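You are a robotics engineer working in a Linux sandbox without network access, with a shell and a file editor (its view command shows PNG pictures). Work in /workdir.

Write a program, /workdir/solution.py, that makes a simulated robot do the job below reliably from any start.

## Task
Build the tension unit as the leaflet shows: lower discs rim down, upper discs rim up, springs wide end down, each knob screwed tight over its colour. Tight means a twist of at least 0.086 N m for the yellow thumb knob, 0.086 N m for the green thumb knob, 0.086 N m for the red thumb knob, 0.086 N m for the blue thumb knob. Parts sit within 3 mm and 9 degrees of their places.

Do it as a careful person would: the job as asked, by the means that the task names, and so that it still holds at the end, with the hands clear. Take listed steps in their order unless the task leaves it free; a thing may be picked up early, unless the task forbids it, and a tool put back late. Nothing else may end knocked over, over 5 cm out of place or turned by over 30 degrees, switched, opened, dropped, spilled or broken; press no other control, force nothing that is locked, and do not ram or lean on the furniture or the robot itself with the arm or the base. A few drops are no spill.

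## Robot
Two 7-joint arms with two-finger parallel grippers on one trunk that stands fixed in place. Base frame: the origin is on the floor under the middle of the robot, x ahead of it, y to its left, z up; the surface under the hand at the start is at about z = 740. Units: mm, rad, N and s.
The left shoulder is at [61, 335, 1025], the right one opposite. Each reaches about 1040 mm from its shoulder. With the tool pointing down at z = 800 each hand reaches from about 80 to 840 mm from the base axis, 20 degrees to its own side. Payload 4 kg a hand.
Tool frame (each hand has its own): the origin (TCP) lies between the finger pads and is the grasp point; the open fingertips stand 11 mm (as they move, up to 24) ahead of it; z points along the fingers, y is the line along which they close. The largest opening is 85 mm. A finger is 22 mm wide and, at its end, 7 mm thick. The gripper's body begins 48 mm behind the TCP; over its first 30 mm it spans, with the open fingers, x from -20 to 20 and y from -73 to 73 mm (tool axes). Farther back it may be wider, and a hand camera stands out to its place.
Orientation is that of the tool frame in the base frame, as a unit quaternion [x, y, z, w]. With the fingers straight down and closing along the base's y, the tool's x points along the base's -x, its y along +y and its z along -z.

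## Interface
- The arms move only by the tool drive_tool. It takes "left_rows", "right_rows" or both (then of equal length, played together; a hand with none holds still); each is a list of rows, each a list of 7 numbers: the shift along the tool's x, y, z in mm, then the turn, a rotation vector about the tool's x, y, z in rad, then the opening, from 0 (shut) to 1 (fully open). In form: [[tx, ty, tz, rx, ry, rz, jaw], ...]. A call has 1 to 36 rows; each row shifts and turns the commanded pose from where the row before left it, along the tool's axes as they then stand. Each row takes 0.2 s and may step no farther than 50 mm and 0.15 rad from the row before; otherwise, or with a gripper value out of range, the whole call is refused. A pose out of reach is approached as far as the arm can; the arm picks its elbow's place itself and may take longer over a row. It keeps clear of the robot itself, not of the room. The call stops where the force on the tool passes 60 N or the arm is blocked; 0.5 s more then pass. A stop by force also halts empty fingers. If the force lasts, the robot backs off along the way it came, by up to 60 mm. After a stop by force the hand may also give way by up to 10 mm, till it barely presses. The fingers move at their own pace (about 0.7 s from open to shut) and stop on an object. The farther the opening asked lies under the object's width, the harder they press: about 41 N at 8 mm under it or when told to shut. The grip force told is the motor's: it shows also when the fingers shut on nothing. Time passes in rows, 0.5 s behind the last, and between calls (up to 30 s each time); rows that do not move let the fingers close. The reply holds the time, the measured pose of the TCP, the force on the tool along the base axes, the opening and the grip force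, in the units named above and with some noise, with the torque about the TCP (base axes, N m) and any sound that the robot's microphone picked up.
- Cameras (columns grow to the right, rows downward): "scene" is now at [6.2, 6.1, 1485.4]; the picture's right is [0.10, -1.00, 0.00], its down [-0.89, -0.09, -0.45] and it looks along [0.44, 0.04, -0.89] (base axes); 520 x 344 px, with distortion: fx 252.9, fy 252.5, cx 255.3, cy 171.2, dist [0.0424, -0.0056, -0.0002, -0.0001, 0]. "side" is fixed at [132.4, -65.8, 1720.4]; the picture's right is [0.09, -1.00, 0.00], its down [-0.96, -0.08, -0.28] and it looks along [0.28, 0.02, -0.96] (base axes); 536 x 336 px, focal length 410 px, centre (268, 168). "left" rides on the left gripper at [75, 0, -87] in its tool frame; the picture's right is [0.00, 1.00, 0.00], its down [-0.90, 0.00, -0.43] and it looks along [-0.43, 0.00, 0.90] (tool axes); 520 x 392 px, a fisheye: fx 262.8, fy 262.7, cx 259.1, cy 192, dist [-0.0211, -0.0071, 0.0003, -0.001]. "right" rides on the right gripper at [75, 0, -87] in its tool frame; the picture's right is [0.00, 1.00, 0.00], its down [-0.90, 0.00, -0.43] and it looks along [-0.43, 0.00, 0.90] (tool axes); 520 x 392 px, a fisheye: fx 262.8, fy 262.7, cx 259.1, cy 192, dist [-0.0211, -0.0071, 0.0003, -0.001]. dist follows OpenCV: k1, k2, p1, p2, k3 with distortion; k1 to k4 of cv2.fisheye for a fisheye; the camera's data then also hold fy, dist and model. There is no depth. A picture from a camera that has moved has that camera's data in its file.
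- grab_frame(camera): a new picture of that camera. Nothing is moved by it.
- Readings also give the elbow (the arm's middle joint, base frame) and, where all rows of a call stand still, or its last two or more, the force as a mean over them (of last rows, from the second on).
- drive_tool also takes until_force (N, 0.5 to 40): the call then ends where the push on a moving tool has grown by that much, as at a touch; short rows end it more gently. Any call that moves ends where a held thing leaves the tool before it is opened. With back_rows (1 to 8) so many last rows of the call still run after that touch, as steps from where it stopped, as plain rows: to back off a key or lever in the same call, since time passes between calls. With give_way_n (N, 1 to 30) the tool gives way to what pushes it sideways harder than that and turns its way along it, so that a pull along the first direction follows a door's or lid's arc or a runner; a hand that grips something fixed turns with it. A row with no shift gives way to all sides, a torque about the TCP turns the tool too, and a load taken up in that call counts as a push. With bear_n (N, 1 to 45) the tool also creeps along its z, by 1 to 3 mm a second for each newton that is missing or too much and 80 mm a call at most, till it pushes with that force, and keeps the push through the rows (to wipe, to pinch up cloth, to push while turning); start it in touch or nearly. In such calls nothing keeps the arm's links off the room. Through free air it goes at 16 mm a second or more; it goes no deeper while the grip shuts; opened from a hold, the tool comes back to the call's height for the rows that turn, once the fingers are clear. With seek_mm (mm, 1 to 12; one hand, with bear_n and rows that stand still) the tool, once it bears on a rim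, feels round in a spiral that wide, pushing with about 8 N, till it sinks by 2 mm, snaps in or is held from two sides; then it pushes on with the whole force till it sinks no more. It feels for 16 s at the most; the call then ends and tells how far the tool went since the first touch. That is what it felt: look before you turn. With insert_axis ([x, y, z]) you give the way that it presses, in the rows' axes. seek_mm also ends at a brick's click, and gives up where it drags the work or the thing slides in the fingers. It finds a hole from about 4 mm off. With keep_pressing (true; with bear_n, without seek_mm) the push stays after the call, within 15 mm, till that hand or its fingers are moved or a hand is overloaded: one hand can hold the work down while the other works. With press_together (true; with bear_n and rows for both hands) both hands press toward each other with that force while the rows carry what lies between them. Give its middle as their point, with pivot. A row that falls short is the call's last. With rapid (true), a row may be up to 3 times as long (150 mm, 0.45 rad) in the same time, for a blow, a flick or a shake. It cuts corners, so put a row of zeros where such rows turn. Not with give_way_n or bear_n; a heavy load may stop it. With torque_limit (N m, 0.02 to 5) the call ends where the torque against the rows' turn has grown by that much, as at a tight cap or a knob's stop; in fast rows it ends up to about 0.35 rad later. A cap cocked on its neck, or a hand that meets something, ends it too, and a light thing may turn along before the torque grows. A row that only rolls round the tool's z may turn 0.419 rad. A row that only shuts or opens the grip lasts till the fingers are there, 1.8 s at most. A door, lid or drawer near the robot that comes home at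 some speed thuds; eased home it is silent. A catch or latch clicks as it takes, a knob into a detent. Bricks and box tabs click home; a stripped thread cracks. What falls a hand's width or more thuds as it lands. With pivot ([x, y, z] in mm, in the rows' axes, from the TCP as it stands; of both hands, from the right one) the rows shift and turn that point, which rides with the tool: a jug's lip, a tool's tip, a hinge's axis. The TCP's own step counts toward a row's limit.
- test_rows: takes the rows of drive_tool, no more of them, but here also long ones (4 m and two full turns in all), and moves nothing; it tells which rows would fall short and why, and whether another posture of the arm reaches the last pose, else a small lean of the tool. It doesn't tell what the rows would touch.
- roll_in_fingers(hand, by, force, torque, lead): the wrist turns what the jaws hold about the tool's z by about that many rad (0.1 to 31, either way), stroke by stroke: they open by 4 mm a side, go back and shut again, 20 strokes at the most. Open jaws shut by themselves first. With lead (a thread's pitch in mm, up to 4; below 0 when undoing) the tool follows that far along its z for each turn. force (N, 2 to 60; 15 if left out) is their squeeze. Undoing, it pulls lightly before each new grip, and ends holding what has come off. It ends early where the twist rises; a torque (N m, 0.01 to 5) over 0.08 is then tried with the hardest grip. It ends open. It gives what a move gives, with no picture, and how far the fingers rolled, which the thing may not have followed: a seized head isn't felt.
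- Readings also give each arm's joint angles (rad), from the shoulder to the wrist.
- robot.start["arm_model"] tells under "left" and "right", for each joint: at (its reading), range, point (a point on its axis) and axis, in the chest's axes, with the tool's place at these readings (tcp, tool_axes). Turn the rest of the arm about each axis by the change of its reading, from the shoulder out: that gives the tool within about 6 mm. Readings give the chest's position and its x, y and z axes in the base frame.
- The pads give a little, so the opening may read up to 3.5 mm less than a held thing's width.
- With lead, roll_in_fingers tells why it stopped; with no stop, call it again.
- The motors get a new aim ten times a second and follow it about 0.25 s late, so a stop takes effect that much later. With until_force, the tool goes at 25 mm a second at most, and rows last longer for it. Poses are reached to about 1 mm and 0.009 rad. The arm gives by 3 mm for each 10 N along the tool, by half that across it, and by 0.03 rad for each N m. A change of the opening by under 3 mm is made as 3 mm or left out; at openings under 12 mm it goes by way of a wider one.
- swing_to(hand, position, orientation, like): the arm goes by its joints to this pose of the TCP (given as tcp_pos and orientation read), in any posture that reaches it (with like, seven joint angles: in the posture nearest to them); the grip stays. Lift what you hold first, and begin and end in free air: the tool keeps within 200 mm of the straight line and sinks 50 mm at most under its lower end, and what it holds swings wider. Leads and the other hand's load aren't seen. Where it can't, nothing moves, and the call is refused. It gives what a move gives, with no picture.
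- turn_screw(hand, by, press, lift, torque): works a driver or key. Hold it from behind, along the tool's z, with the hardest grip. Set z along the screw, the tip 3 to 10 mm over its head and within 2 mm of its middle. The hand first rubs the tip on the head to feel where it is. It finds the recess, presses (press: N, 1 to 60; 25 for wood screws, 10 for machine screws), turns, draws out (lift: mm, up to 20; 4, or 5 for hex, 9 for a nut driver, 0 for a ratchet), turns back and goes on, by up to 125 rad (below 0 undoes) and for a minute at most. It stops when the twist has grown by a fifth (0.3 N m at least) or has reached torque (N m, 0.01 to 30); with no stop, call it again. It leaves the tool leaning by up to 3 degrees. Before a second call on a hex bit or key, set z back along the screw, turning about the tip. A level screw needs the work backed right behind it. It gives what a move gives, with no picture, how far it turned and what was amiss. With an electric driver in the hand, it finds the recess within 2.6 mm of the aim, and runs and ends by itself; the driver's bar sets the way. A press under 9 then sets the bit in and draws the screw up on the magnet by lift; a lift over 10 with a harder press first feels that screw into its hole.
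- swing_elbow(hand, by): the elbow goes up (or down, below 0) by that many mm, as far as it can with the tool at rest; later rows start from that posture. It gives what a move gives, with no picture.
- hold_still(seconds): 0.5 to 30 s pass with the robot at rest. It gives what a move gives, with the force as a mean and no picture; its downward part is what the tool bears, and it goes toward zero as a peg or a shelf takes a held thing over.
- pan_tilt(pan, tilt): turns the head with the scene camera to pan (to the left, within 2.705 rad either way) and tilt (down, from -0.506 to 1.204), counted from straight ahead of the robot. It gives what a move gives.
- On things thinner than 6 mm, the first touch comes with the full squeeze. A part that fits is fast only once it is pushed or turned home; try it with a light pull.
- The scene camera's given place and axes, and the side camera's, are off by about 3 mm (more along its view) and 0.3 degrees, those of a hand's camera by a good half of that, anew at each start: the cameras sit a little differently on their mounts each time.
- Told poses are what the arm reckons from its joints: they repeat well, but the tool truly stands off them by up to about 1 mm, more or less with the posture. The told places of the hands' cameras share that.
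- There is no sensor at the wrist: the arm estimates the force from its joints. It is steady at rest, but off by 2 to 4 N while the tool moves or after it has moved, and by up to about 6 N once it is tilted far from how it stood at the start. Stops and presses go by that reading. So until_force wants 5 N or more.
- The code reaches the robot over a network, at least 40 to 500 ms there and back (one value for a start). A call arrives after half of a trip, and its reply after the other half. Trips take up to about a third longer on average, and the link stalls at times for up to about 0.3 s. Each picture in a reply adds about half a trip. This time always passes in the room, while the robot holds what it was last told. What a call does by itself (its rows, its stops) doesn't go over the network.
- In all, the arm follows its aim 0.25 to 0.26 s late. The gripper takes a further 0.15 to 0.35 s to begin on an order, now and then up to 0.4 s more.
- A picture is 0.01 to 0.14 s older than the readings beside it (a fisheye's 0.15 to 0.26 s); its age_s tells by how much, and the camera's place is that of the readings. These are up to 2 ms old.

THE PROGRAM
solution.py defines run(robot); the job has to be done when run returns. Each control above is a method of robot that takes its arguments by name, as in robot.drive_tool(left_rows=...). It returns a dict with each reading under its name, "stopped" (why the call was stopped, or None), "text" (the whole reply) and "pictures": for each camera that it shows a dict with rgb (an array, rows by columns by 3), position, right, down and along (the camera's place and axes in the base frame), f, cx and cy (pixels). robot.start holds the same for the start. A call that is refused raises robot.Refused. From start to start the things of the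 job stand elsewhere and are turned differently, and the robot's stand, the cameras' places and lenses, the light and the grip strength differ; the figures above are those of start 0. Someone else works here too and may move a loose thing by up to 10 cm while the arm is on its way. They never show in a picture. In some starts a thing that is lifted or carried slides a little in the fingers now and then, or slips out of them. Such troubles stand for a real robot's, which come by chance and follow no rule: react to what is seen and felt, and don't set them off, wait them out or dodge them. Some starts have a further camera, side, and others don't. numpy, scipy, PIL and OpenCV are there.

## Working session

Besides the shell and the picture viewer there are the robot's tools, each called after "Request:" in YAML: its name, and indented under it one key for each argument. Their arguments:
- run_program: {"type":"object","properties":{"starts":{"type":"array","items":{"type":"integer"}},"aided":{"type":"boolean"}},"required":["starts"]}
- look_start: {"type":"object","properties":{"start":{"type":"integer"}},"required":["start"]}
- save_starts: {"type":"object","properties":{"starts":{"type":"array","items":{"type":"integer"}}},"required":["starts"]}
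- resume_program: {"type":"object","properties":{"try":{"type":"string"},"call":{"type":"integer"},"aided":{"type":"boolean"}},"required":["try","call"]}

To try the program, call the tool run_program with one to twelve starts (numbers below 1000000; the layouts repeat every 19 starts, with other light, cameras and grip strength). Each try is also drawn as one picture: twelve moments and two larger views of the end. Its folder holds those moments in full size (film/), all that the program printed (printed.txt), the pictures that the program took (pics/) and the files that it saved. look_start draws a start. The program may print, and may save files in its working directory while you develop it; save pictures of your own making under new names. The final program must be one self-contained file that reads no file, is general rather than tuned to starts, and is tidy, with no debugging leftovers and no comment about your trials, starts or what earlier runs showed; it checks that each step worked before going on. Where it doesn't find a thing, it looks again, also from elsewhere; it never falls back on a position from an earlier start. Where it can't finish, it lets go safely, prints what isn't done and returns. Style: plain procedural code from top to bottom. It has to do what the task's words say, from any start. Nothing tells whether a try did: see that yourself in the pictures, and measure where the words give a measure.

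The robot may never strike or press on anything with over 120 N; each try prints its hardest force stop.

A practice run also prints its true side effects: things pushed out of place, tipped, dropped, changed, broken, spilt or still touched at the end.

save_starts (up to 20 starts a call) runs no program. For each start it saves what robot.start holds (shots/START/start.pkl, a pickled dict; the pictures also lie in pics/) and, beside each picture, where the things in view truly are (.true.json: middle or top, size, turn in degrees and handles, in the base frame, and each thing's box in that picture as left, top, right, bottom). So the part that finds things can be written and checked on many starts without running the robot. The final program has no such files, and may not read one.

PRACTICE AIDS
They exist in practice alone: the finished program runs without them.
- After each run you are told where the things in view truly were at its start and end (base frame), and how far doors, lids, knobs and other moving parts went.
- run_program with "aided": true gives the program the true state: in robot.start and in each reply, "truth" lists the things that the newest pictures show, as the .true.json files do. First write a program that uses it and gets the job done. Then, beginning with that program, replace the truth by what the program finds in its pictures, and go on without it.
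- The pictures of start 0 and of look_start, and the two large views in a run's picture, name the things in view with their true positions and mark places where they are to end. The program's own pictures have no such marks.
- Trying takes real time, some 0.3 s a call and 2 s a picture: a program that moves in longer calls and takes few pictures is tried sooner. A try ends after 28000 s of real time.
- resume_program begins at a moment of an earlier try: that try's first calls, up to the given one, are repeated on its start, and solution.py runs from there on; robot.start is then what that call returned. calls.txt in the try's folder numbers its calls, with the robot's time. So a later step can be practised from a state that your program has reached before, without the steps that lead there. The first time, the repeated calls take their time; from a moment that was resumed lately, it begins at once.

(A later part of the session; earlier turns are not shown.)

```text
truly, at the start (base frame, mm): eyelet bar middle [336.0, 352.0, 750.0], turned 78.0 degrees; tension disc middle [404.0, 357.0, 758.0], turned 94.0 degrees; tension disc middle [400.0, 406.0, 761.0], turned 94.0 degrees; tension spring middle [378.0, -36.0, 757.0], turned 110.0 degrees; tension disc middle [456.0, 360.0, 758.0], turned 94.0 degrees; tension disc middle [452.0, 410.0, 761.0], turned 94.0 degrees; tension spring middle [451.0, -40.0, 757.0], turned -90.0 degrees; tension disc middle [508.0, 364.0, 758.0], turned 94.0 degrees; tension disc middle [504.0, 414.0, 761.0], turned 94.0 degrees; tension spring middle [503.0, -40.0, 757.0], turned -90.0 degrees; tension disc middle [559.0, 367.0, 758.0], turned 94.0 degrees; tension disc middle [556.0, 417.0, 761.0], turned 94.0 degrees; tension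 spring middle [555.0, -40.0, 757.0], turned -90.0 degrees; yellow thumb knob middle [439.0, 4.0, 749.0], turned -148.0 degrees; green thumb knob middle [344.0, -106.0, 749.0], turned 76.0 degrees; red thumb knob middle [595.0, -21.0, 749.0], turned -169.0 degrees
truly, at the end (base frame, mm): eyelet bar middle [546.0, 140.0, 778.0], turned 90.0 degrees; tension disc middle [517.0, 219.0, 775.0], turned -7.0 degrees; tension disc middle [517.0, 219.0, 780.0], turned 36.0 degrees; tension spring middle [516.0, 218.0, 788.0], turned 28.0 degrees; tension disc middle [517.0, 167.0, 775.0], turned 91.0 degrees; tension disc middle [517.0, 166.0, 780.0], turned -7.0 degrees; tension spring middle [516.0, 114.0, 788.0], turned 161.0 degrees; tension disc middle [517.0, 114.0, 775.0], turned -3.0 degrees; tension disc middle [517.0, 114.0, 780.0], turned -3.0 degrees; tension spring middle [517.0, 62.0, 788.0], turned 164.0 degrees; tension disc middle [517.0, 62.0, 775.0], turned 83.0 degrees; tension disc middle [517.0, 62.0, 780.0], turned 11.0 degrees; tension spring middle [517.0, 165.0, 788.0], turned 168.0 degrees; yellow thumb knob middle [517.0, 218.0, 806.0], turned 1.0 degrees; green thumb knob middle [517.0, 166.0, 806.0], turned 11.0 degrees; red thumb knob middle [517.0, 114.0, 806.0], turned 73.0 degrees
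ingers rolled: 0.017', 'strokes: 2', 'stopped: the twist at the wrist rose to the torque asked for']
   turns 5.369251160148181 2
ALL DONE
   #307 t=1201.9 drive l n=18  [289.9, 590.4, 1009.0] yaw 1.445 z(0.004 0.001) op 32.9 g 0.2 F [0.0, -0.8, 0.8] Tz 0.09 q7 2.82 
cpu 33.8
....................................................................................................
....................................................................................................
....................................................................................................
....................................................................................................
....................................................................................................
....................................................................................................
....................................................................................................
....................................................................................................
....................................................................................................
....................................................................................................
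....................................................................................................
....................................................................................................
....................................................................................................
....................................................................................................
....................................................................................................
....................................................................................................
....................................................................................................
....................................................................................................
....................................................................................................
....................................................................................................
....................................................................................................
....................................................................................................

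start 11: the program ran to its end; ended at 578 s after 345 calls; force stops 0; side effects: none; picture: runs/016_start11/film.png
truly, at the start (base frame, mm): eyelet bar middle [365.0, 124.0, 750.0], turned 116.0 degrees; tension disc middle [369.0, 294.0, 758.0], turned 116.0 degrees; tension disc middle [347.0, 339.0, 761.0], turned 116.0 degrees; tension spring middle [350.0, -31.0, 757.0], turned -91.0 degrees; tension disc middle [416.0, 317.0, 758.0], turned 116.0 degrees; tension disc middle [394.0, 362.0, 761.0], turned 116.0 degrees; tension spring middle [402.0, -33.0, 757.0], turned -91.0 degrees; tension disc middle [463.0, 340.0, 758.0], turned 116.0 degrees; tension disc middle [441.0, 385.0, 761.0], turned 116.0 degrees; tension spring middle [454.0, -34.0, 757.0], turned -91.0 degrees; tension disc middle [509.0, 363.0, 758.0], turned 116.0 degrees; tension disc middle [488.0, 408.0, 761.0], turned 116.0 degrees; tension spring middle [506.0, -35.0, 757.0], turned -91.0 degrees; yellow thumb knob middle [453.0, -113.0, 754.0], turned -75.0 degrees; green thumb knob middle [276.0, 27.0, 749.0], turned 177.0 degrees; red thumb knob middle [611.0, -98.0, 749.0], turned -131.0 degrees
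truly, at the end (base frame, mm): eyelet bar middle [495.0, 140.0, 778.0], turned 90.0 degrees; tension disc middle [467.0, 219.0, 775.0], turned -5.0 degrees; tension disc middle [467.0, 204.0, 779.0], turned -180.0 degrees; tension spring middle [350.0, -31.0, 757.0], turned -91.0 degrees; tension disc middle [467.0, 166.0, 775.0], turned 108.0 degrees; tension disc middle [467.0, 219.0, 780.0], turned -5.0 degrees; tension spring middle [402.0, -33.0, 757.0], turned -91.0 degrees; tension disc middle [466.0, 114.0, 775.0], turned 20.0 degrees; tension disc middle [467.0, 166.0, 780.0], turned 110.0 degrees; tension spring middle [454.0, -34.0, 757.0], turned -91.0 degrees; tension disc middle [467.0, 63.0, 775.0], turned 100.0 degrees; tension disc middle [467.0, 114.0, 780.0], turned 106.0 degrees; tension spring middle [506.0, -35.0, 757.0], turned -91.0 degrees; yellow thumb knob middle [453.0, -113.0, 754.0], turned -75.0 degrees; green thumb knob middle [276.0, 27.0, 749.0], turned 177.0 degrees; red thumb knob middle [611.0, -98.0, 749.0], turned -131.0 degrees
.003) op 36.8 g 0.1 F [1.7, 1.9, 0.6] Tz 0.16 q7 0.55 
   #344 pic right t=None
   near None
Not done: it did not work in many attempts
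   #345 t=578.1 drive r n=17  [288.7, -590.0, 1009.0] yaw -1.443 z(-0.002 0.001) op 36.8 g 0.0 F [-0.2, -0.4, 0.1] Tz 0.0 q7 2.525 
cpu 48.9
....................................................................................................
....................................................................................................
....................................................................................................
....................................................................................................
....................................................................................................
....................................................................................................
....................................................................................................
....................................................................................................
....................................................................................................
....................................................................................................
....................................................................................................
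....................................................................................................
....................................................................................................
....................................................................................................
....................................................................................................
....................................................................................................
....................................................................................................
....................................................................................................
....................................................................................................
....................................................................................................
....................................................................................................
....................................................................................................

start 12: the program ran to its end; ended at 1256 s after 351 calls; force stops 0; side effects: none; picture: runs/016_start12/film.png
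truly, at the start (base frame, mm): eyelet bar middle [340.0, 320.0, 750.0], turned 91.0 degrees; tension disc middle [404.0, 239.0, 758.0], turned 98.0 degrees; tension disc middle [398.0, 289.0, 761.0], turned 98.0 degrees; tension spring middle [395.0, -120.0, 757.0], turned -100.0 degrees; tension disc middle [456.0, 246.0, 758.0], turned 98.0 degrees; tension disc middle [449.0, 296.0, 761.0], turned 98.0 degrees; tension spring middle [446.0, -129.0, 757.0], turned -100.0 degrees; tension disc middle [507.0, 253.0, 758.0], turned 98.0 degrees; tension disc middle [501.0, 303.0, 761.0], turned 98.0 degrees; tension spring middle [497.0, -138.0, 757.0], turned -100.0 degrees; tension disc middle [559.0, 260.0, 758.0], turned 98.0 degrees; tension disc middle [552.0, 310.0, 761.0], turned 98.0 degrees; tension spring middle [548.0, -147.0, 757.0], turned -100.0 degrees; yellow thumb knob middle [488.0, -176.0, 757.0], turned 28.0 degrees; green thumb knob middle [318.0, -121.0, 749.0], turned 127.0 degrees; red thumb knob middle [682.0, -213.0, 749.0], turned -153.0 degrees
truly, at the end (base frame, mm): eyelet bar middle [546.0, 40.0, 778.0], turned 90.0 degrees; tension disc middle [518.0, 118.0, 775.0], turned 98.0 degrees; tension disc middle [518.0, 118.0, 780.0], turned -10.0 degrees; tension spring middle [517.0, 119.0, 788.0], turned 163.0 degrees; tension disc middle [517.0, 66.0, 775.0], turned -7.0 degrees; tension disc middle [517.0, -38.0, 780.0], turned -2.0 degrees; tension spring middle [517.0, 65.0, 788.0], turned 165.0 degrees; tension disc middle [517.0, 15.0, 775.0], turned 103.0 degrees; tension disc middle [516.0, 66.0, 780.0], turned -7.0 degrees; tension spring middle [518.0, -38.0, 788.0], turned -56.0 degrees; tension disc middle [517.0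, -38.0, 775.0], turned 94.0 degrees; tension disc middle [517.0, 15.0, 780.0], turned 50.0 degrees; tension spring middle [517.0, 15.0, 788.0], turned -107.0 degrees; yellow thumb knob middle [517.0, 118.0, 806.0], turned 92.0 degrees; green thumb knob middle [517.0, 66.0, 806.0], turned 132.0 degrees; red thumb knob middle [517.0, 14.0, 806.0], turned 143.0 degrees
gers rolled: 0.14', 'strokes: 2', 'stopped: the twist at the wrist rose to the torque asked for']
   turns 5.244314529821044 2
ALL DONE
   #351 t=1255.5 drive r n=18  [289.3, -589.7, 1010.5] yaw -1.445 z(-0.002 0.004) op 33.2 g 0.1 F [-0.6, 1.4, 0.7] Tz 0.02 q7 1.51 
cpu 41.7
....................................................................................................
....................................................................................................
....................................................................................................
....................................................................................................
....................................................................................................
....................................................................................................
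....................................................................................................
....................................................................................................
....................................................................................................
....................................................................................................
....................................................................................................
....................................................................................................
....................................................................................................
....................................................................................................
....................................................................................................
....................................................................................................
....................................................................................................
....................................................................................................
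....................................................................................................
....................................................................................................
....................................................................................................
....................................................................................................

start 13: the program ran to its end; ended at 1229 s after 355 calls; force stops 0; side effects: none; picture: runs/016_start13/film.png
truly, at the start (base frame, mm): eyelet bar middle [411.0, 106.0, 750.0], turned 92.0 degrees; tension disc middle [404.0, 289.0, 758.0], turned 82.0 degrees; tension disc middle [411.0, 339.0, 761.0], turned 82.0 degrees; tension spring middle [426.0, -59.0, 757.0], turned -105.0 degrees; tension disc middle [455.0, 282.0, 758.0], turned 82.0 degrees; tension disc middle [462.0, 331.0, 761.0], turned 82.0 degrees; tension spring middle [476.0, -73.0, 757.0], turned -105.0 degrees; tension disc middle [507.0, 274.0, 758.0], turned 82.0 degrees; tension disc middle [514.0, 324.0, 761.0], turned 82.0 degrees; tension spring middle [527.0, -86.0, 757.0], turned -105.0 degrees; tension disc middle [558.0, 267.0, 758.0], turned 82.0 degrees; tension disc middle [565.0, 316.0, 761.0], turned 82.0 degrees; tension spring middle [577.0, -99.0, 757.0], turned -105.0 degrees; yellow thumb knob middle [514.0, -134.0, 757.0], turned -105.0 degrees; green thumb knob middle [357.0, -14.0, 749.0], turned -180.0 degrees; red thumb knob middle [592.0, 10.0, 749.0], turned 38.0 degrees
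truly, at the end (base frame, mm): eyelet bar middle [545.0, 90.0, 778.0], turned 90.0 degrees; tension disc middle [517.0, 12.0, 775.0], turned 80.0 degrees; tension disc middle [517.0, 12.0, 780.0], turned 1.0 degrees; tension spring middle [517.0, 167.0, 788.0], turned -82.0 degrees; tension disc middle [517.0, 64.0, 775.0], turned 76.0 degrees; tension disc middle [518.0, 64.0, 780.0], turned 2.0 degrees; tension spring middle [517.0, 116.0, 788.0], turned 163.0 degrees; tension disc middle [516.0, 116.0, 775.0], turned -4.0 degrees; tension disc middle [517.0, 116.0, 780.0], turned -3.0 degrees; tension spring middle [517.0, 11.0, 788.0], turned 149.0 degrees; tension disc middle [517.0, 168.0, 775.0], turned 91.0 degrees; tension disc middle [517.0, 168.0, 780.0], turned 41.0 degrees; tension spring middle [518.0, 65.0, 788.0], turned -93.0 degrees; yellow thumb knob middle [517.0, 168.0, 806.0], turned 57.0 degrees; green thumb knob middle [517.0, 116.0, 806.0], turned 111.0 degrees; red thumb knob middle [517.0, 64.0, 806.0], turned -78.0 degrees
 rolled: 0.297', 'strokes: 2', 'stopped: the twist at the wrist rose to the torque asked for']
   turns 5.2693018558864715 2
ALL DONE
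   #355 t=1229.4 drive r n=19  [291.4, -590.5, 1011.2] yaw -1.439 z(0.002 -0.001) op 32.8 g 0.1 F [0.5, 0.8, -0.2] Tz -0.06 q7 1.538 
cpu 41.9
....................................................................................................
....................................................................................................
....................................................................................................
....................................................................................................
....................................................................................................
....................................................................................................
....................................................................................................
....................................................................................................
....................................................................................................
....................................................................................................
....................................................................................................
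....................................................................................................
....................................................................................................
....................................................................................................
....................................................................................................
....................................................................................................
....................................................................................................
....................................................................................................
....................................................................................................
....................................................................................................
....................................................................................................
....................................................................................................

start 15: the program ran to its end; ended at 632 s after 279 calls; force stops 1, the hardest at 66 N; side effects: none; picture: runs/016_start15/film.png
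truly, at the start (base frame, mm): eyelet bar middle [337.0, 379.0, 750.0], turned -88.0 degrees; tension disc middle [406.0, 355.0, 758.0], turned 105.0 degrees; tension disc middle [393.0, 403.0, 761.0], turned 105.0 degrees; tension spring middle [373.0, 30.0, 757.0], turned -99.0 degrees; tension disc middle [456.0, 368.0, 758.0], turned 105.0 degrees; tension disc middle [443.0, 417.0, 761.0], turned 105.0 degrees; tension spring middle [424.0, 22.0, 757.0], turned -99.0 degrees; tension disc middle [506.0, 382.0, 758.0], turned 105.0 degrees; tension disc middle [493.0, 430.0, 761.0], turned 105.0 degrees; tension spring middle [475.0, 14.0, 757.0], turned -99.0 degrees; tension disc middle [556.0, 395.0, 758.0], turned 105.0 degrees; tension disc middle [543.0, 444.0, 761.0], turned 105.0 degrees; tension spring middle [527.0, 5.0, 757.0], turned -99.0 degrees; yellow thumb knob middle [468.0, -36.0, 757.0], turned -99.0 degrees; green thumb knob middle [355.0, 165.0, 749.0], turned 93.0 degrees; red thumb knob middle [523.0, -57.0, 757.0], turned -100.0 degrees
truly, at the end (base frame, mm): eyelet bar middle [546.0, 190.0, 778.0], turned -90.0 degrees; tension disc middle [517.0, 268.0, 775.0], turned 114.0 degrees; tension disc middle [517.0, 268.0, 780.0], turned 82.0 degrees; tension spring middle [373.0, 30.0, 757.0], turned -99.0 degrees; tension disc middle [517.0, 216.0, 775.0], turned -8.0 degrees; tension disc middle [517.0, 216.0, 780.0], turned -8.0 degrees; tension spring middle [424.0, 22.0, 757.0], turned -99.0 degrees; tension disc middle [517.0, 164.0, 775.0], turned 93.0 degrees; tension disc middle [517.0, 164.0, 780.0], turned 11.0 degrees; tension spring middle [475.0, 14.0, 757.0], turned -99.0 degrees; tension disc middle [517.0, 112.0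, 775.0], turned 87.0 degrees; tension disc middle [541.0, 443.0, 761.0], turned 105.0 degrees; tension spring middle [527.0, 6.0, 757.0], turned -92.0 degrees; yellow thumb knob middle [467.0, -36.0, 757.0], turned -99.0 degrees; green thumb knob middle [355.0, 165.0, 749.0], turned 93.0 degrees; red thumb knob middle [524.0, -57.0, 757.0], turned -101.0 degrees
ardest at 66 N']
   #278 pic right t=None
   near None
Not done: it did not work in many attempts
   #279 t=631.4 drive r n=18  [290.3, -590.9, 1010.3] yaw -1.445 z(0.001 0.004) op 36.4 g 0.0 F [0.8, 2.2, 0.2] Tz -0.05 q7 2.77 ['stops so far: 1, the hardest at 66 N']
cpu 40.1
....................................................................................................
....................................................................................................
....................................................................................................
....................................................................................................
....................................................................................................
....................................................................................................
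....................................................................................................
....................................................................................................
....................................................................................................
....................................................................................................
....................................................................................................
....................................................................................................
....................................................................................................
....................................................................................................
....................................................................................................
....................................................................................................
....................................................................................................
....................................................................................................
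....................................................................................................
....................................................................................................
....................................................................................................
....................................................................................................
```

```bash
cd /workdir; ls; cat lg.sh; cat mk.sh; wc -l src/*.py; ls runs 2>/dev/null | tail -30
```

```text
dev
lg.sh
mk.sh
pics
runs
shots
solution.py
src
start0
tr.py
v
#!/bin/bash
# lg.sh run from to : compact log
sed -e 's/np.float64//g; s/np.float32//g; s/the commanded pose is now the measured one//; s/ drive / /; s/array//g' runs/$1/printed.txt | grep -v '^\.\.\.\.' | awk -v a="${2:-CAL}" -v b="${3:-zzzz}" '$0~a{p=1} p&&$0~b&&!($0~a){exit} p' | cut -c1-${W:-230}
#!/bin/bash
cd /workdir; cat src/*.py dev/harness.py "$@" > solution.py; python -m pyflakes solution.py 2>/dev/null; python -c "import ast;ast.parse(open('solution.py').read())"; wc -l solution.py
   60 src/a_head.py
   75 src/b_cam.py
  188 src/c_move.py
   74 src/d_base.py
   47 src/e_colour.py
   68 src/f_find.py
  107 src/g_fit.py
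  137 src/h_survey.py
  116 src/i_plan.py
  167 src/j_act.py
   82 src/k_main.py
 1121 total
003_start0
004_start0
005_start0
006_start0
007_start0
008_start0
009_start0
010_start0
011_start0
012_start0
013_start0
014_start11
014_start4
014_start7
014_start8
015_start0
015_start4
015_start7
016_start1
016_start10
016_start11
016_start12
016_start13
016_start15
016_start2
016_start3
016_start5
016_start6
016_start8
016_start9
```

```bash
cd /workdir; cat src/a_head.py src/b_cam.py src/c_move.py
```

```text
"""Builds the thread tension unit: eyelet bar, lower discs, upper discs, springs, thumb knobs.

Lengths are in mm and angles in rad, in the robot's base frame. A hand pose is the array
(x, y, z, yaw, lean x, lean y): the downward tool is turned by yaw about the vertical, then
its fingers are swung along the level vector lean.
"""
from types import SimpleNamespace

import cv2
import numpy as np
from scipy.optimize import least_squares
from scipy.spatial.transform import Rotation

# The robot.
HANDS = ('left', 'right')
SIDE = {'left': 1, 'right': -1}
SHOULDER = {'left': np.array([61., 333., 1025.]), 'right': np.array([61., -333., 1025.])}
WRIST = 309.5           # from the TCP back to the wrist's centre
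REACH = 722.            # from the shoulder to the wrist's centre, with some bend left
TIP = 24.               # the nearly shut fingertips stand this far ahead of the TCP
FULL_OPENING = 85.
SET_DOWN_PITCH = -1.1, .6
CAMERA = np.array([75., 0., -87.])
CAMERA_AXES = np.array([[0., 1., 0.], [-.9, 0., -.43], [-.43, 0., .9]])
DOWN = np.diag([-1., 1., -1.])
UP = np.array([0., 0., 1.])

# The unit; heights are above the table.
NOMINAL_TABLE = 740.
TRAY, PLATE, PIN_TOP, POST_TOP = 8., 28., 42., 64.5
POST_PITCH, RING_RADIUS, PINS_BEHIND = 52., 19.4, 29.
BAR_LENGTH, BAR_HOLE = 190., 52.
THREAD_PITCH, THREAD_TURNS = 1., 6.
TWIST = .14             # N m, with a margin over what counts as tight
TAPER = .12             # of the springs and knobs
HOVER = 90.             # at this height the gripper and its load clear everything on the table
CELL = 2.               # of the maps of the table

# Per shape: its width and height, how far past its middle the fingertips reach, and the opening
# with which they come. A profile lists radii along the axis, from the wide end to the narrow one.
SHAPES = {
    'bar': SimpleNamespace(width=12., height=10., depth=3., jaw=26.),
    'disc': SimpleNamespace(width=24.6, height=5., depth=6., jaw=36., profile=((12.3, -1), (12.3, 1))),
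    'spring': SimpleNamespace(width=15., height=18., depth=7., jaw=27., profile=((7., -8.7), (5., 8.7))),
    'knob': SimpleNamespace(width=25., height=18., depth=6.5, jaw=38., profile=((12.75, -9), (10.5, 9)))}
KNOBS = ('yellow', 'green', 'red', 'blue')
SHAPES.update({colour: SHAPES['knob'] for colour in KNOBS})
HUES = {'table': (-.155, -.1), 'bench': (-.11, .14), 'wood': (.21, -.34), 'metal': (.02, 0.),
        'yellow': (.08, -.74), 'green': (-.46, -.34), 'red': (.7, -.06), 'blue': (-.25, .42)}

# Where the hands take pictures: (ahead of the base, toward their own side, height, roll, pitch).
CLOSE_STATIONS = [(-5, -15, 115, 2.2, 0), (0, 45, 150, 1., 0), (-15, 0, 115, .2, .35)]
WIDE_STATIONS = {'left': [(0, 40, 240, .2, 0), (-20, 200, 240, .2, 0), (-110, 280, 240, .2, 0), (-110, 60, 240, .2, 0)],
                 'right': [(-100, 60, 240, .2, 0), (5, 240, 240, .2, 0), (-90, 220, 240, .2, 0)]}


class Failed(Exception):
    """A step did not work."""


# ---------------------------------------------------------------- cameras

def make_view(picture, mount=np.zeros(6)):
    """A picture with its camera; mount corrects the told place by a shift and a turn."""
    u, _, vt = np.linalg.svd(np.array([picture['right'], picture['down'], picture['along']], float))
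    axes = u @ vt
    return SimpleNamespace(
        rgb=np.asarray(picture['rgb'], np.float32),
        origin=np.array(picture['position'], float) + mount[:3] @ axes,
        axes=Rotation.from_rotvec(mount[3:]).as_matrix() @ axes,
        focal=np.array([picture['f'], picture.get('fy', picture['f'])]),
        centre=np.array([picture['cx'], picture['cy']]),
        dist=np.array(picture.get('dist', np.zeros(5)), float),
        fisheye=picture.get('model') == 'fisheye')


def project(view, points):
    """The pixels at which points appear."""
    q = (np.asarray(points, float) - view.origin) @ view.axes.T
    radius = np.hypot(q[..., 0], q[..., 1]) + 1e-9
    angle = np.minimum(np.arctan2(radius, q[..., 2]), 1.45)
    r = angle if view.fisheye else np.tan(np.minimum(angle, 1.1))
    k = view.dist
    bend = 1 + r ** 2 * (k[0] + r ** 2 * (k[1] + view.fisheye * r ** 2 * (k[2] + r ** 2 * k[3])))
    return view.centre + view.focal * q[..., :2] * (r * bend / radius)[..., None]


def rays(view, pixels):
    """The directions in which a hand camera's pixels look."""
    xy = (np.asarray(pixels, float) - view.centre) / view.focal
    radius = np.hypot(xy[..., 0], xy[..., 1]) + 1e-12
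    t, k = radius, view.dist
    for _ in range(6):
        t = radius / (1 + t ** 2 * (k[0] + t ** 2 * (k[1] + t ** 2 * (k[2] + t ** 2 * k[3]))))
    return np.concatenate([xy * (np.sin(t) / radius)[..., None], np.cos(t)[..., None]], -1) @ view.axes


def on_level(view, pixels, z):
    """Where the rays of pixels meet the level z."""
    d = rays(view, pixels)
    return view.origin + d * ((z - view.origin[2]) / d[..., 2])[..., None]


def sample(image, pixels):
    """An image's values at a two-dimensional array of pixels; 0 outside of it."""
    pixels = np.asarray(pixels, np.float32)
    return cv2.remap(image, pixels[..., 0], pixels[..., 1], cv2.INTER_LINEAR)


def level_grid(low, high, z, cell):
    """Points on the level z, with x along the rows and y along the columns."""
    x, y = np.meshgrid(np.arange(low[0], high[0], cell), np.arange(low[1], high[1], cell), indexing='ij')
    return np.stack([x, y, np.full_like(x, z)], -1)


def heading(angle):
    return np.stack([np.cos(angle), np.sin(angle), np.zeros_like(angle)], -1)


def ring_kernel(inner, outer, cell):
    n = int(outer / cell) + 1
    radius = np.hypot(*np.mgrid[-n:n + 1, -n:n + 1]) * cell
    kernel = ((radius >= inner) & (radius <= outer)).astype(np.float32)
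    return kernel / kernel.sum()


def morph(image, operation, radius):
    """A morphological operation with a round kernel whose radius is in pixels."""
    return cv2.morphologyEx(image, operation, np.uint8(ring_kernel(0, radius, 1) > 0))


def saturation(rgb):
    return 1 - rgb.min(-1) / (rgb.max(-1) + 1e-3)


# ---------------------------------------------------------------- arms

def swing(lean):
    return Rotation.from_rotvec([lean[1], -lean[0], 0]).as_matrix()


def tool_axes(pose):
    c, s = np.cos(pose[3]), np.sin(pose[3])
    return swing(pose[4:]) @ [[c, -s, 0], [s, c, 0], [0, 0, 1]] @ DOWN


def make_pose(point, yaw, pitch=0.):
    """A pose whose fingers are swung away from the hand camera's side by pitch."""
    return np.array([*point, yaw, pitch * np.cos(yaw), pitch * np.sin(yaw)], float)


def shifted(pose, by):
    return pose + [*by, 0, 0, 0]


def at_height(pose, z):
    return shifted(pose, (z - pose[2]) * UP)


def azimuth(hand, point):
    return np.arctan2(point[1] - SHOULDER[hand][1], point[0] - SHOULDER[hand][0])


def wrist_yaw(hand, point, roll):
    """The yaw with the wrist rolled that far (0 to 2 pi) from the end of its range."""
    return azimuth(hand, point) + SIDE[hand] * roll


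def stretch(hand, pose):
    """How far the wrist's centre is from the shoulder."""
    return np.linalg.norm(pose[:3] - WRIST * tool_axes(pose)[:, 2] - SHOULDER[hand])


def within_reach(hand, pose):
    """The pose, leant outward until the arm reaches it; past a modest lean it is drawn in."""
    outward = heading(azimuth(hand, pose))
    while stretch(hand, pose) > REACH:
        pose = pose + (np.r_[0, 0, 0, 0, .02 * outward[:2]] if pose[4:] @ outward[:2] < .3 else np.r_[-5 * outward, 0, 0, 0])
    return pose


def measured(job, hand):
    """The TCP's place and axes as last read."""
    return (np.array(job.reading[hand + '_tcp_pos'], float),
            Rotation.from_quat(job.reading[hand + '_orientation']).as_matrix())


def opening(job, hand):
    return job.reading[hand + '_opening']


def last_joint(job, hand):
    """The wrist's roll, counted clockwise from above."""
    return SIDE[hand] * job.reading[hand + '_joint angles'][6]


def assume_commanded(job, hand, place, axes):
    """Notes the pose from which a hand's next rows start."""
    arm = job.arms[hand]
    arm.place, arm.axes = place, axes
    fingers = axes[:, 2]
    lean = fingers[:2] / np.sinc(np.arccos(np.clip(-fingers[2], -1, 1)) / np.pi)
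    across = swing(lean).T @ axes[:, 1]
    rough = wrist_yaw(hand, place, 2.8) - last_joint(job, hand)
    yaw = rough + (np.arctan2(-across[0], across[1]) - rough + np.pi) % (2 * np.pi) - np.pi
    arm.pose = np.r_[place, yaw, lean]


def drive(job, hand, rows, **options):
    """Plays rows of six numbers with the present jaw; returns why they stopped, if they did."""
    arm = job.arms[hand]
    place, axes = arm.place, arm.axes
    rows = [[float(v) for v in row] + [arm.jaw / FULL_OPENING] for row in rows]
    for first in range(0, len(rows), 36):
        job.reading = job.robot.drive_tool(**{hand + '_rows': rows[first:first + 36]}, **options)
        if job.reading['stopped'] or 'bear_n' in options:
            assume_commanded(job, hand, *measured(job, hand))
            return job.reading['stopped']
    for row in rows:
        place, axes = place + axes @ row[:3], axes @ Rotation.from_rotvec(row[3:6]).as_matrix()
    assume_commanded(job, hand, place, axes)
    return None


def rows_through(arm, poses, step, turn):
    """Rows along straight lines through poses, with a still row at each corner."""
    rows, place, axes = [], arm.place, arm.axes
    for start, goal in zip([arm.pose, *poses], poses):
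        change = goal - start
        count = int(np.ceil(max(np.linalg.norm(change[:3]) / step, np.linalg.norm(change[3:]) / turn)))
        if count or goal is poses[-1]:
            for pose in np.linspace(start, goal, max(count, 1) + 1)[1:]:
                turned = tool_axes(pose)
                rows.append([*(pose[:3] - place) @ axes, *Rotation.from_matrix(axes.T @ turned).as_rotvec()])
                place, axes = pose[:3], turned
            rows.append([0] * 6)
    return rows[:-1]


def move(job, hand, *poses, jaw=None, step=45., rest=0, **options):
    """Moves through poses; returns whether the last one was reached."""
    arm = job.arms[hand]
    if jaw is not None:
        arm.jaw = jaw
    if drive(job, hand, rows_through(arm, poses, step, .125) + [[0] * 6] * rest, **options):
        return False
    place, axes = measured(job, hand)
    slack, turn = place - arm.place, Rotation.from_matrix(axes @ arm.axes.T).as_rotvec()
    reached = np.linalg.norm(slack) < 4 and np.linalg.norm(turn) < .04
    if np.linalg.norm(job.reading[hand + '_wrist_force']) < 7:
        trust = .35 if reached else 1.
        assume_commanded(job, hand, arm.place + trust * slack, Rotation.from_rotvec(trust * turn).as_matrix() @ arm.axes)
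    if reached:
        arm.pose = poses[-1]
    return reached


def can_follow(job, hand, poses):
    """Whether the arm has the joints' range to go through poses."""
    rows = [[float(v) for v in row] + [1] for row in rows_through(job.arms[hand], poses, 300, 1.)]
    return 'fall short' not in job.robot.test_rows(**{hand + '_rows': rows})['text']


def set_jaw(job, hand, width):
    arm = job.arms[hand]
    arm.jaw, pose = width, arm.pose
    drive(job, hand, [[0] * 6])
    arm.pose = pose


def gripper_points(width):
    """Points on the outside of the fingers, the body, the wrist and the camera, in the tool's frame."""
    half = width / 2
    slices = ((11, half + 1, TIP), (11, half + 7, TIP), (11, half + 10, 5), (13, half + 22, -15),
              (18, half + 36, -32), (20, 73, -48), (36, 55, -85))
    points = [(x * sx, y * sy, z) for x, y, z in slices for sx in (-1, 0, 1) for sy in (-1, 1)]
    points += [48 * spoke + z * UP for spoke in heading(np.arange(8) * np.pi / 4) for z in (-140, -200, -260)]
    points += [CAMERA + [x, y, z] for x, z in ((-18, 8), (20, 8), (30, -25)) for y in (-25, 25)]
    return np.array(points)


def lowest(pose):
    """The level of the gripper's lowest point."""
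    return pose[2] + (gripper_points(40) @ tool_axes(pose)[2]).min()


def over(job, pose):
    """The pose, raised if need be so that the gripper clears everything on the table."""
    return shifted(pose, max(job.table + HOVER - lowest(pose), 0) * UP)


def way_to(job, hand, goal):
    """Poses that lead over everything to above a goal, and round the leaflets behind the base."""
    start, goal = over(job, job.arms[hand].pose), over(job, goal)
    way = [start, goal]
    if np.linalg.norm(goal[:2] - start[:2]) > 80 or abs(goal[3] - start[3]) > .5:
        way[1:1] = [shifted(pose, [min(job.base[0] + 5 - pose[0], 0), 0, 0]) for pose in way]
    if np.linalg.norm(start[4:]) + np.linalg.norm(goal[4:]) > .5:
        way.insert(len(way) // 2, over(job, (way[len(way) // 2 - 1] + way[len(way) // 2]) / 2))
    return [within_reach(hand, pose) for pose in way]


def travel(job, hand, goal, **options):
    return move(job, hand, *way_to(job, hand, goal), **options)


def park(job, hand):
    """Lifts a hand and takes it to its own side, out of the other one's way."""
    place = np.array([290., SIDE[hand] * 590., job.table + 270])
    if np.linalg.norm(job.arms[hand].pose[:3] - place) > 20:
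        travel(job, hand, make_pose(place, wrist_yaw(hand, place, .6)))


def change_to(job, hand):
    """Makes a hand the working one."""
    job.hand = hand
    park(job, 'left' if hand == 'right' else 'right')


def take_picture(job, hand):
    return job.robot.grab_frame(camera=hand)['pictures'][hand]
```

```bash
cd /workdir; cat src/d_base.py src/e_colour.py src/f_find.py src/g_fit.py
```

```text
# ---------------------------------------------------------------- the base

def post_places(base):
    """The four rings' centres from the base's (x, y, z, yaw), leftmost first."""
    return base[:3] + np.outer([1.5, .5, -.5, -1.5], POST_PITCH * heading(base[3] + np.pi / 2))


def spot_base(view):
    """The best match of four coloured rings in a row on white: its score and (x, y, z, yaw)."""
    cell = 2.
    grid = level_grid((250, -350), (860, 560), NOMINAL_TABLE + PLATE, cell)
    brightness = view.rgb.min(-1)
    low, high = np.percentile(brightness, [88, 97])
    white = np.median(view.rgb[(brightness >= low) & (brightness <= high)], 0)
    top = sample(view.rgb, project(view, grid)) / white
    colourful = saturation(top) * (top.max(-1) > .2)
    pale = np.minimum(top.min(-1), .8) * (colourful < .25)
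    ring = (cv2.filter2D(np.minimum(colourful, .6), -1, ring_kernel(9, 17, cell))
            + cv2.filter2D(pale, -1, ring_kernel(22, 29, cell)))
    best = 0, None
    for yaw in np.radians(np.arange(-40, 41, 2)):
        row = np.min([cv2.warpAffine(ring, np.float32([[1, 0, -dy], [0, 1, -dx]]), ring.shape[::-1])
                      for dx, dy, _ in post_places(np.array([0, 0, 0, yaw])) / cell], 0)
        if row.max() > best[0]:
            best = row.max(), np.r_[grid[np.unravel_index(row.argmax(), row.shape)], yaw]
    return best


def ring_edges(view, base, span):
    """Pixels on the rings' outlines, found within span of where base puts them, and their rings."""
    spokes = heading(np.linspace(0, 2 * np.pi, 60, endpoint=False))
    radii = RING_RADIUS + np.arange(-span, span + .1, .2)
    pixels, rings = [], []
    for index, centre in enumerate(post_places(base)):
        rgb = sample(view.rgb, project(view, centre + spokes[:, None] * radii[:, None]))
        inner, outer = rgb[:, :4].mean(1), rgb[:, -4:].mean(1)
        clean = (saturation(inner) > saturation(outer) + .2) & (outer.min(1) > inner.min(1) + 40)
        paleness = rgb.min(-1)
        share = (paleness - inner.min(1)[:, None]) / (outer.min(1) - inner.min(1) + 1e-3)[:, None]
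        edge = radii[-1] + .1 - .2 * np.clip(share, -.1, 1.1).sum(1)
        pixels.append(project(view, centre + spokes * edge[:, None])[clean])
        rings += [index] * clean.sum()
    return np.concatenate(pixels), np.array(rings, int)


def tempered(residuals, scale):
    """Residuals whose squares count ever less beyond scale, so that outliers do little harm."""
    return np.sign(residuals) * scale * np.sqrt(np.log1p((residuals / scale) ** 2))


def fit_base(pictures, base):
    """The base's pose and the camera's mounting error that explain the rings in all pictures."""
    x = np.r_[base, np.zeros(7)]
    for span in (7, 4, 3, 3):
        edges = [ring_edges(make_view(picture, x[4:10]), x[:4], span) for picture in pictures]
        if sum(len(rings) > 100 for _, rings in edges) < 3:
            raise Failed('the rings of the base are not seen')

        def gaps(x):
            return np.concatenate([
                np.linalg.norm(on_level(make_view({**picture, 'rgb': 0}, x[4:10]), pixels, x[2])
                               - post_places(x[:4])[rings], axis=1) - RING_RADIUS - x[10]
                for picture, (pixels, rings) in zip(pictures, edges)])

        def misfit(x):
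            return np.r_[tempered(gaps(x), span / 6) / 2.2, x[4:7] / [1.5, 1.5, 3.5], x[7:10] / .0035,
                         tempered(x[2] - NOMINAL_TABLE - PLATE, 1.) / .7]

        x = least_squares(misfit, x, x_scale=[1, 1, 1, .01, 1, 1, 1, .01, .01, .01, 1]).x
    if np.median(abs(gaps(x))) > .6:
        raise Failed('the rings of the base do not fit')
    return x[:4], x[4:10]


# ---------------------------------------------------------------- colours

def chroma(rgb):
    """Red and blue against green, on a scale that does not depend on the exposure."""
    logs = np.log(rgb + 4)
    return logs[..., ::2] - logs[..., 1:2]


def colour_cast(views, base):
    """How far a camera shows the bare table before the base from its usual hue."""
    strip = level_grid(base[:2] - [190, 150], base[:2] + [-60, 150], base[2] - PLATE, 4)
    hues = np.concatenate([chroma(sample(view.rgb, project(view, strip))).reshape(-1, 2) for view in views])
    return np.median(hues[hues[:, 0] < -.02], 0) - HUES['table']


def past_fingers(view, width):
    """The pixels of a hand camera that show neither the gripper nor the rim of the lens."""
    pixels = np.moveaxis(np.indices(view.rgb.shape[1::-1]), 0, -1).swapaxes(0, 1)
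    local = rays(view, pixels) @ view.axes.T
    direction = local @ CAMERA_AXES
    x, y, _ = np.moveaxis(CAMERA + direction * ((TIP - CAMERA[2]) / np.maximum(direction[..., 2:], .01)), -1, 0)
    return ((x > 14) | ((abs(y) < width / 2 - 2) & (x > -45))) & (local[..., 2] > .47)


def dark_coils(light):
    """A map of small patches that are darker than their surroundings and, unlike shadows, sharply drawn."""
    logs = np.log(light + 4)
    dark = np.clip((morph(logs, cv2.MORPH_CLOSE, 14) - logs - .18) / .2, 0, 1)
    sharp = np.clip((morph(logs, cv2.MORPH_GRADIENT, 1) - .12) / .1, 0, 1)
    return morph(morph(np.minimum(dark, sharp), cv2.MORPH_CLOSE, 6), cv2.MORPH_OPEN, 2.3)


def classify(view, cast, width):
    """Adds maps of how much each pixel looks like each material; glaring white counts as metal."""
    rgb = cv2.GaussianBlur(view.rgb, (0, 0), .6)
    hue = (chroma(rgb) - cast) * np.clip((250 - rgb.min(-1, keepdims=True)) / 50, 0, 1)
    gaps = np.array([np.linalg.norm(hue - usual, axis=-1) for usual in HUES.values()], np.float32)
    shares = np.exp((gaps.min(0) - gaps) / .04)
    seen = past_fingers(view, width).astype(np.float32)
    maps = dict(zip(HUES, seen * shares / shares.sum(0)))
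    maps['table'] += maps.pop('bench')
    view.maps = {**maps, 'floor': maps['table'] + maps['wood'], 'seen': seen, 'light': rgb.mean(-1),
                 'spring': seen * dark_coils(rgb.mean(-1)),
                 'disc': morph(morph(maps['metal'], cv2.MORPH_OPEN, 2), cv2.MORPH_CLOSE, 7)}
    return view


# ---------------------------------------------------------------- finding parts

def top_view(views, grid, name):
    """A map's values at the points of a grid, as a mean in which near views count most."""
    total, weights = 0, 1e-9
    for view in views:
        pixels = project(view, grid)
        weight = (sample(view.maps['seen'], pixels) > .99) * (200 / np.linalg.norm(grid - view.origin, axis=-1)) ** 6
        total, weights = total + weight * sample(view.maps[name], pixels), weights + weight
    return (total / weights).astype(np.float32)


def ring_mean(image, inner, outer):
    return cv2.filter2D(image, -1, ring_kernel(inner, outer, CELL))


def spot_round(views, kind, low, high, table):
    """Likely places of a kind of round part between two corners: its material with bare floor round it."""
    grid = level_grid(low, high, table + (19 if kind == 'disc' else 12), CELL)
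    inner, outer, clear = {'disc': (6, 10.5, 16), 'spring': (0, 4.5, 10.5)}.get(kind, (0, 9, 17))
    floor, wood, metal, seen = (top_view(views, grid, name) for name in ('floor', 'wood', 'metal', 'seen'))
    material = metal if kind == 'disc' else top_view(views, grid, kind)
    around = ring_mean(seen, clear, clear + 5) + .05
    score = ring_mean(material, inner, outer) * ring_mean(floor, clear, clear + 5) / np.maximum(around, .6)
    if kind == 'spring':
        score *= np.minimum(ring_mean(metal + floor - wood, 0, 6.5) / .6, 1)
    peaks = (score == cv2.dilate(score, np.ones((11, 11)))) & (score > {'disc': .62, 'spring': .7}.get(kind, .5))
    wood = ring_mean(wood, clear, clear + 5) / around
    return [SimpleNamespace(kind=kind, place=grid[i, j], axis=None, score=score[i, j], wood=wood[i, j])
            for i, j in np.argwhere(peaks)]


def spot_bar(views, low, high, table):
    """The likeliest place of the bar between two corners: a strip of metal with bare floor on both sides."""
    grid = level_grid(np.subtract(low, 100), np.add(high, 100), table + SHAPES['bar'].height, CELL)
    metal, floor, seen = (top_view(views, grid, name) for name in ('metal', 'floor', 'seen'))
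    offsets = np.moveaxis(np.mgrid[-55:56, -55:56], 0, -1) * CELL
    best = SimpleNamespace(score=0)
    for yaw in np.radians(np.arange(0, 180, 3)):
        along, across = abs(offsets @ heading(yaw)[:2]), abs(offsets @ heading(yaw + np.pi / 2)[:2])
        strip = (along < BAR_LENGTH / 2 - 3) & (across < 4.5)
        border = (along < BAR_LENGTH / 2 + 14) & (across < 16) & ((along > BAR_LENGTH / 2 + 4) | (across > 11))
        strip, border = (mask.astype(np.float32) / mask.sum() for mask in (strip, border))
        score = cv2.filter2D(metal + .6 * (1 - seen), -1, strip) * cv2.filter2D(floor + .6 * (1 - seen), -1, border)
        score = score[50:-50, 50:-50]
        if score.max() > best.score:
            place = grid[50:, 50:][np.unravel_index(score.argmax(), score.shape)] - UP * SHAPES['bar'].height / 2
            best = SimpleNamespace(kind='bar', place=place, axis=None, yaw=yaw, score=score.max(), wood=0)
    return [best] if best.score > .55 else []


def spot(job, views, kind, low, high):
    """Likely places of a kind of loose part between two corners."""
    found = spot_bar(views, low, high, job.table) if kind == 'bar' else spot_round(views, kind, low, high, job.table)
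    return [part for part in found if job.top[cells_of(job, part.place)]
            and not any(other.kind == kind and apart(part, other) < 15 for other in job.foreign)]


def cells_of(job, points):
    """The indices of points in the maps of the table."""
    cells = np.clip(np.round((points[..., :2] - job.grid[0, 0, :2]) / CELL), 0, np.array(job.grid.shape[:2]) - 1)
    return tuple(cells.astype(int).T)


def apart(part, other):
    return np.linalg.norm(part.place[:2] - other.place[:2])


def outline_points(kind, centre, axis):
    """Points on the circles that bound a round part."""
    across = np.linalg.svd(axis[None])[2][1:]
    spokes = heading(np.linspace(0, 2 * np.pi, 20, endpoint=False))[:, :2] @ across
    return np.concatenate([centre + along * axis + radius * spokes for radius, along in SHAPES[kind].profile])


def fit_outline(views, part, table):
    """The centre and axis with which a round part best covers its material in the views, and the misfit."""
    normals = heading(np.linspace(0, 2 * np.pi, 24, endpoint=False))[:, :2].T
    supports = table + np.array([0] * int(part.wood < .6) + [TRAY] * int(part.wood > .15))
    may_lean = part.wood > .1 and (part.kind != 'disc' or part.wood < .45)
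    windows = []
    for view in views:
        size = (18 if part.kind == 'spring' else 24) * view.focal[0] / np.linalg.norm(part.place - view.origin)
        steps = np.arange(-size, size, 1.5)
        pixels = np.stack(np.meshgrid(steps, steps), -1) + project(view, part.place)
        seen = sample(view.maps['seen'], pixels) > .99
        windows.append((view, pixels[seen] @ normals, sample(view.maps[part.kind], pixels)[seen]))

    def misfit(x, turn):
        axis = turn @ swing(x[3:5]) @ UP
        points = outline_points(part.kind, x[:3], axis)
        gaps = [np.clip(.5 + x[5] - (reach - (project(view, points) @ normals).max(0)).max(1) / 2, 0, 1) - share
                for view, reach, share in windows]
        afloat = min(points[:, 2].min() - supports, key=abs)
        on_peg = part.kind == 'disc' and part.wood > .15 and afloat > 0
        leaning = x[3:5] if abs(turn[2, 2]) > .5 else [axis[2] - turn[2, 2]]
        return np.concatenate(gaps + [[x[5], 0 if on_peg else afloat], np.divide(leaning, .2 if may_lean else .04)])

    lying = (np.pi / 2 + TAPER) * heading(np.arange(8) * np.pi / 4)
    fits = []
    for turn in map(swing, [[0, 0]] if part.kind == 'disc' else [[0, 0], [np.pi, 0], *lying]):
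        for support in supports:
            z = support - outline_points(part.kind, np.zeros(3), turn @ UP)[:, 2].min()
            fit = least_squares(misfit, np.r_[part.place[:2], z, 0, 0, 0], args=(turn,), x_scale=[1, 1, 1, .1, .1, .3],
                                ftol=1e-3, max_nfev=20)
            fits.append((fit.cost, fit.x[:3], turn @ swing(fit.x[3:5]) @ UP))
    print('   costs', [(round(float(c), 1), round(float(a[2]), 2), round(p[2])) for c, p, a in sorted(fits, key=lambda f: f[0])[:5]])
    cost, centre, axis = min(fits, key=lambda fit: fit[0] * (1 if fit[2][2] > .9 else 1.2))
    return centre, axis, 2 * cost / (sum(share.sum() for _, _, share in windows) + 1)


def rim_contrast(views, centre, axis):
    """How much brighter a disc's edge is than the band within it: a rim that stands up shows so."""
    spokes = (outline_points('disc', np.zeros(3), axis)[:20] + axis) / SHAPES['disc'].profile[0][0]
    rings = centre + spokes[:, None] * np.array([10., 10.5, 11.5, 12.])[:, None]
    blue = np.log(np.concatenate([sample(view.rgb, project(view, rings))[..., 2] for view in views]) + 4)
    return np.median(blue[:, 2:].mean(1) - blue[:, :2].mean(1))


def hub_height(views, centre, axis):
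    """How far a disc's hole lies above its rim, along the axis."""
    heights = np.arange(-8, 12, .5)
    circle = outline_points('disc', np.zeros(3), axis)[:20] + axis
    hole = centre + heights[:, None, None] * axis + np.concatenate([share * circle for share in (.08, .16, .24, .3)])
    return heights[np.argmin(sum(sample(view.maps['metal'], project(view, hole)).mean(1) for view in views))]


def measure_round(views, part, table):
    """Sets a round part's place and axis from close views; returns whether it looks as it should."""
    place, axis, misfit = fit_outline(views, part, table)
    if abs(axis[2]) > np.cos(.25 if part.kind == 'disc' else .15):
        axis = np.sign(axis[2]) * UP
    if part.kind == 'disc':
        contrast, hub = rim_contrast(views, place, axis), hub_height(views, place, axis)
        print('   rim', contrast, hub, place[2])
        axis = axis * (1 if hub - 14 * contrast > 1 else -1)
        place = place + 1.8 * axis
    print('   fit', part.kind, place, axis, 'misfit %.3f' % misfit, 'moved', place - part.place)
    part.place, part.axis = place, axis
    return misfit < .3 and table - 2 < place[2] < table + 55


def find_hole(view, place, yaw):
    """The pixel of the darkest dot on the bar near a place, and how dark it is."""
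    along, across = np.meshgrid(np.arange(-16, 16.1, .25), np.arange(-8, 8.1, .25), indexing='ij')
    pixels = project(view, place + along[..., None] * heading(yaw) + across[..., None] * heading(yaw + np.pi / 2))
    light = cv2.GaussianBlur(sample(view.maps['light'], pixels), (0, 0), 4)
    flanks = np.minimum.reduce([np.roll(light, 22, 0), np.roll(light, -22, 0), np.roll(light, 17, 1), np.roll(light, -17, 1)])
    darkness = ((flanks - light) / (flanks + 10) * (sample(view.maps['seen'], pixels) > .99))[22:-22, 17:-17]
    index = np.unravel_index(darkness.argmax(), darkness.shape)
    return pixels[22:, 17:][index], darkness[index]


def measure_bar(views, part, table):
    """Sets the bar's place, yaw and upward axis from its two holes; returns whether they were seen."""
    holes = []
    for end in (-1, 1):
        guess = part.place + end * BAR_HOLE * heading(part.yaw) + UP * SHAPES['bar'].height / 2
        dots = [(view, *find_hole(view, guess, part.yaw)) for view in views]
        print('   holes', [(round(float(d), 2), on_level(v, p, guess[2])) for v, p, d in dots])
        dots = [(view, pixel) for view, pixel, darkness in dots if darkness > .15]
        if not dots:
            return False
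        holes.append(least_squares(lambda x: np.concatenate(
            [project(view, x) - pixel for view, pixel in dots] + [[(x[2] - guess[2]) / 20]]), guess).x)
    holes = np.array(holes)
    print('   bar', holes.ravel(), np.linalg.norm(holes[1] - holes[0]))
    along = holes[1] - holes[0]
    part.yaw = np.arctan2(along[1], along[0])
    slope = along[2] / np.linalg.norm(along)
    part.axis = UP if abs(slope) < .06 else UP * np.sqrt(1 - slope ** 2) - slope * heading(part.yaw)
    part.place = holes.mean(0) - part.axis * SHAPES['bar'].height / 2
    return abs(np.linalg.norm(along) - 2 * BAR_HOLE) < 3
```

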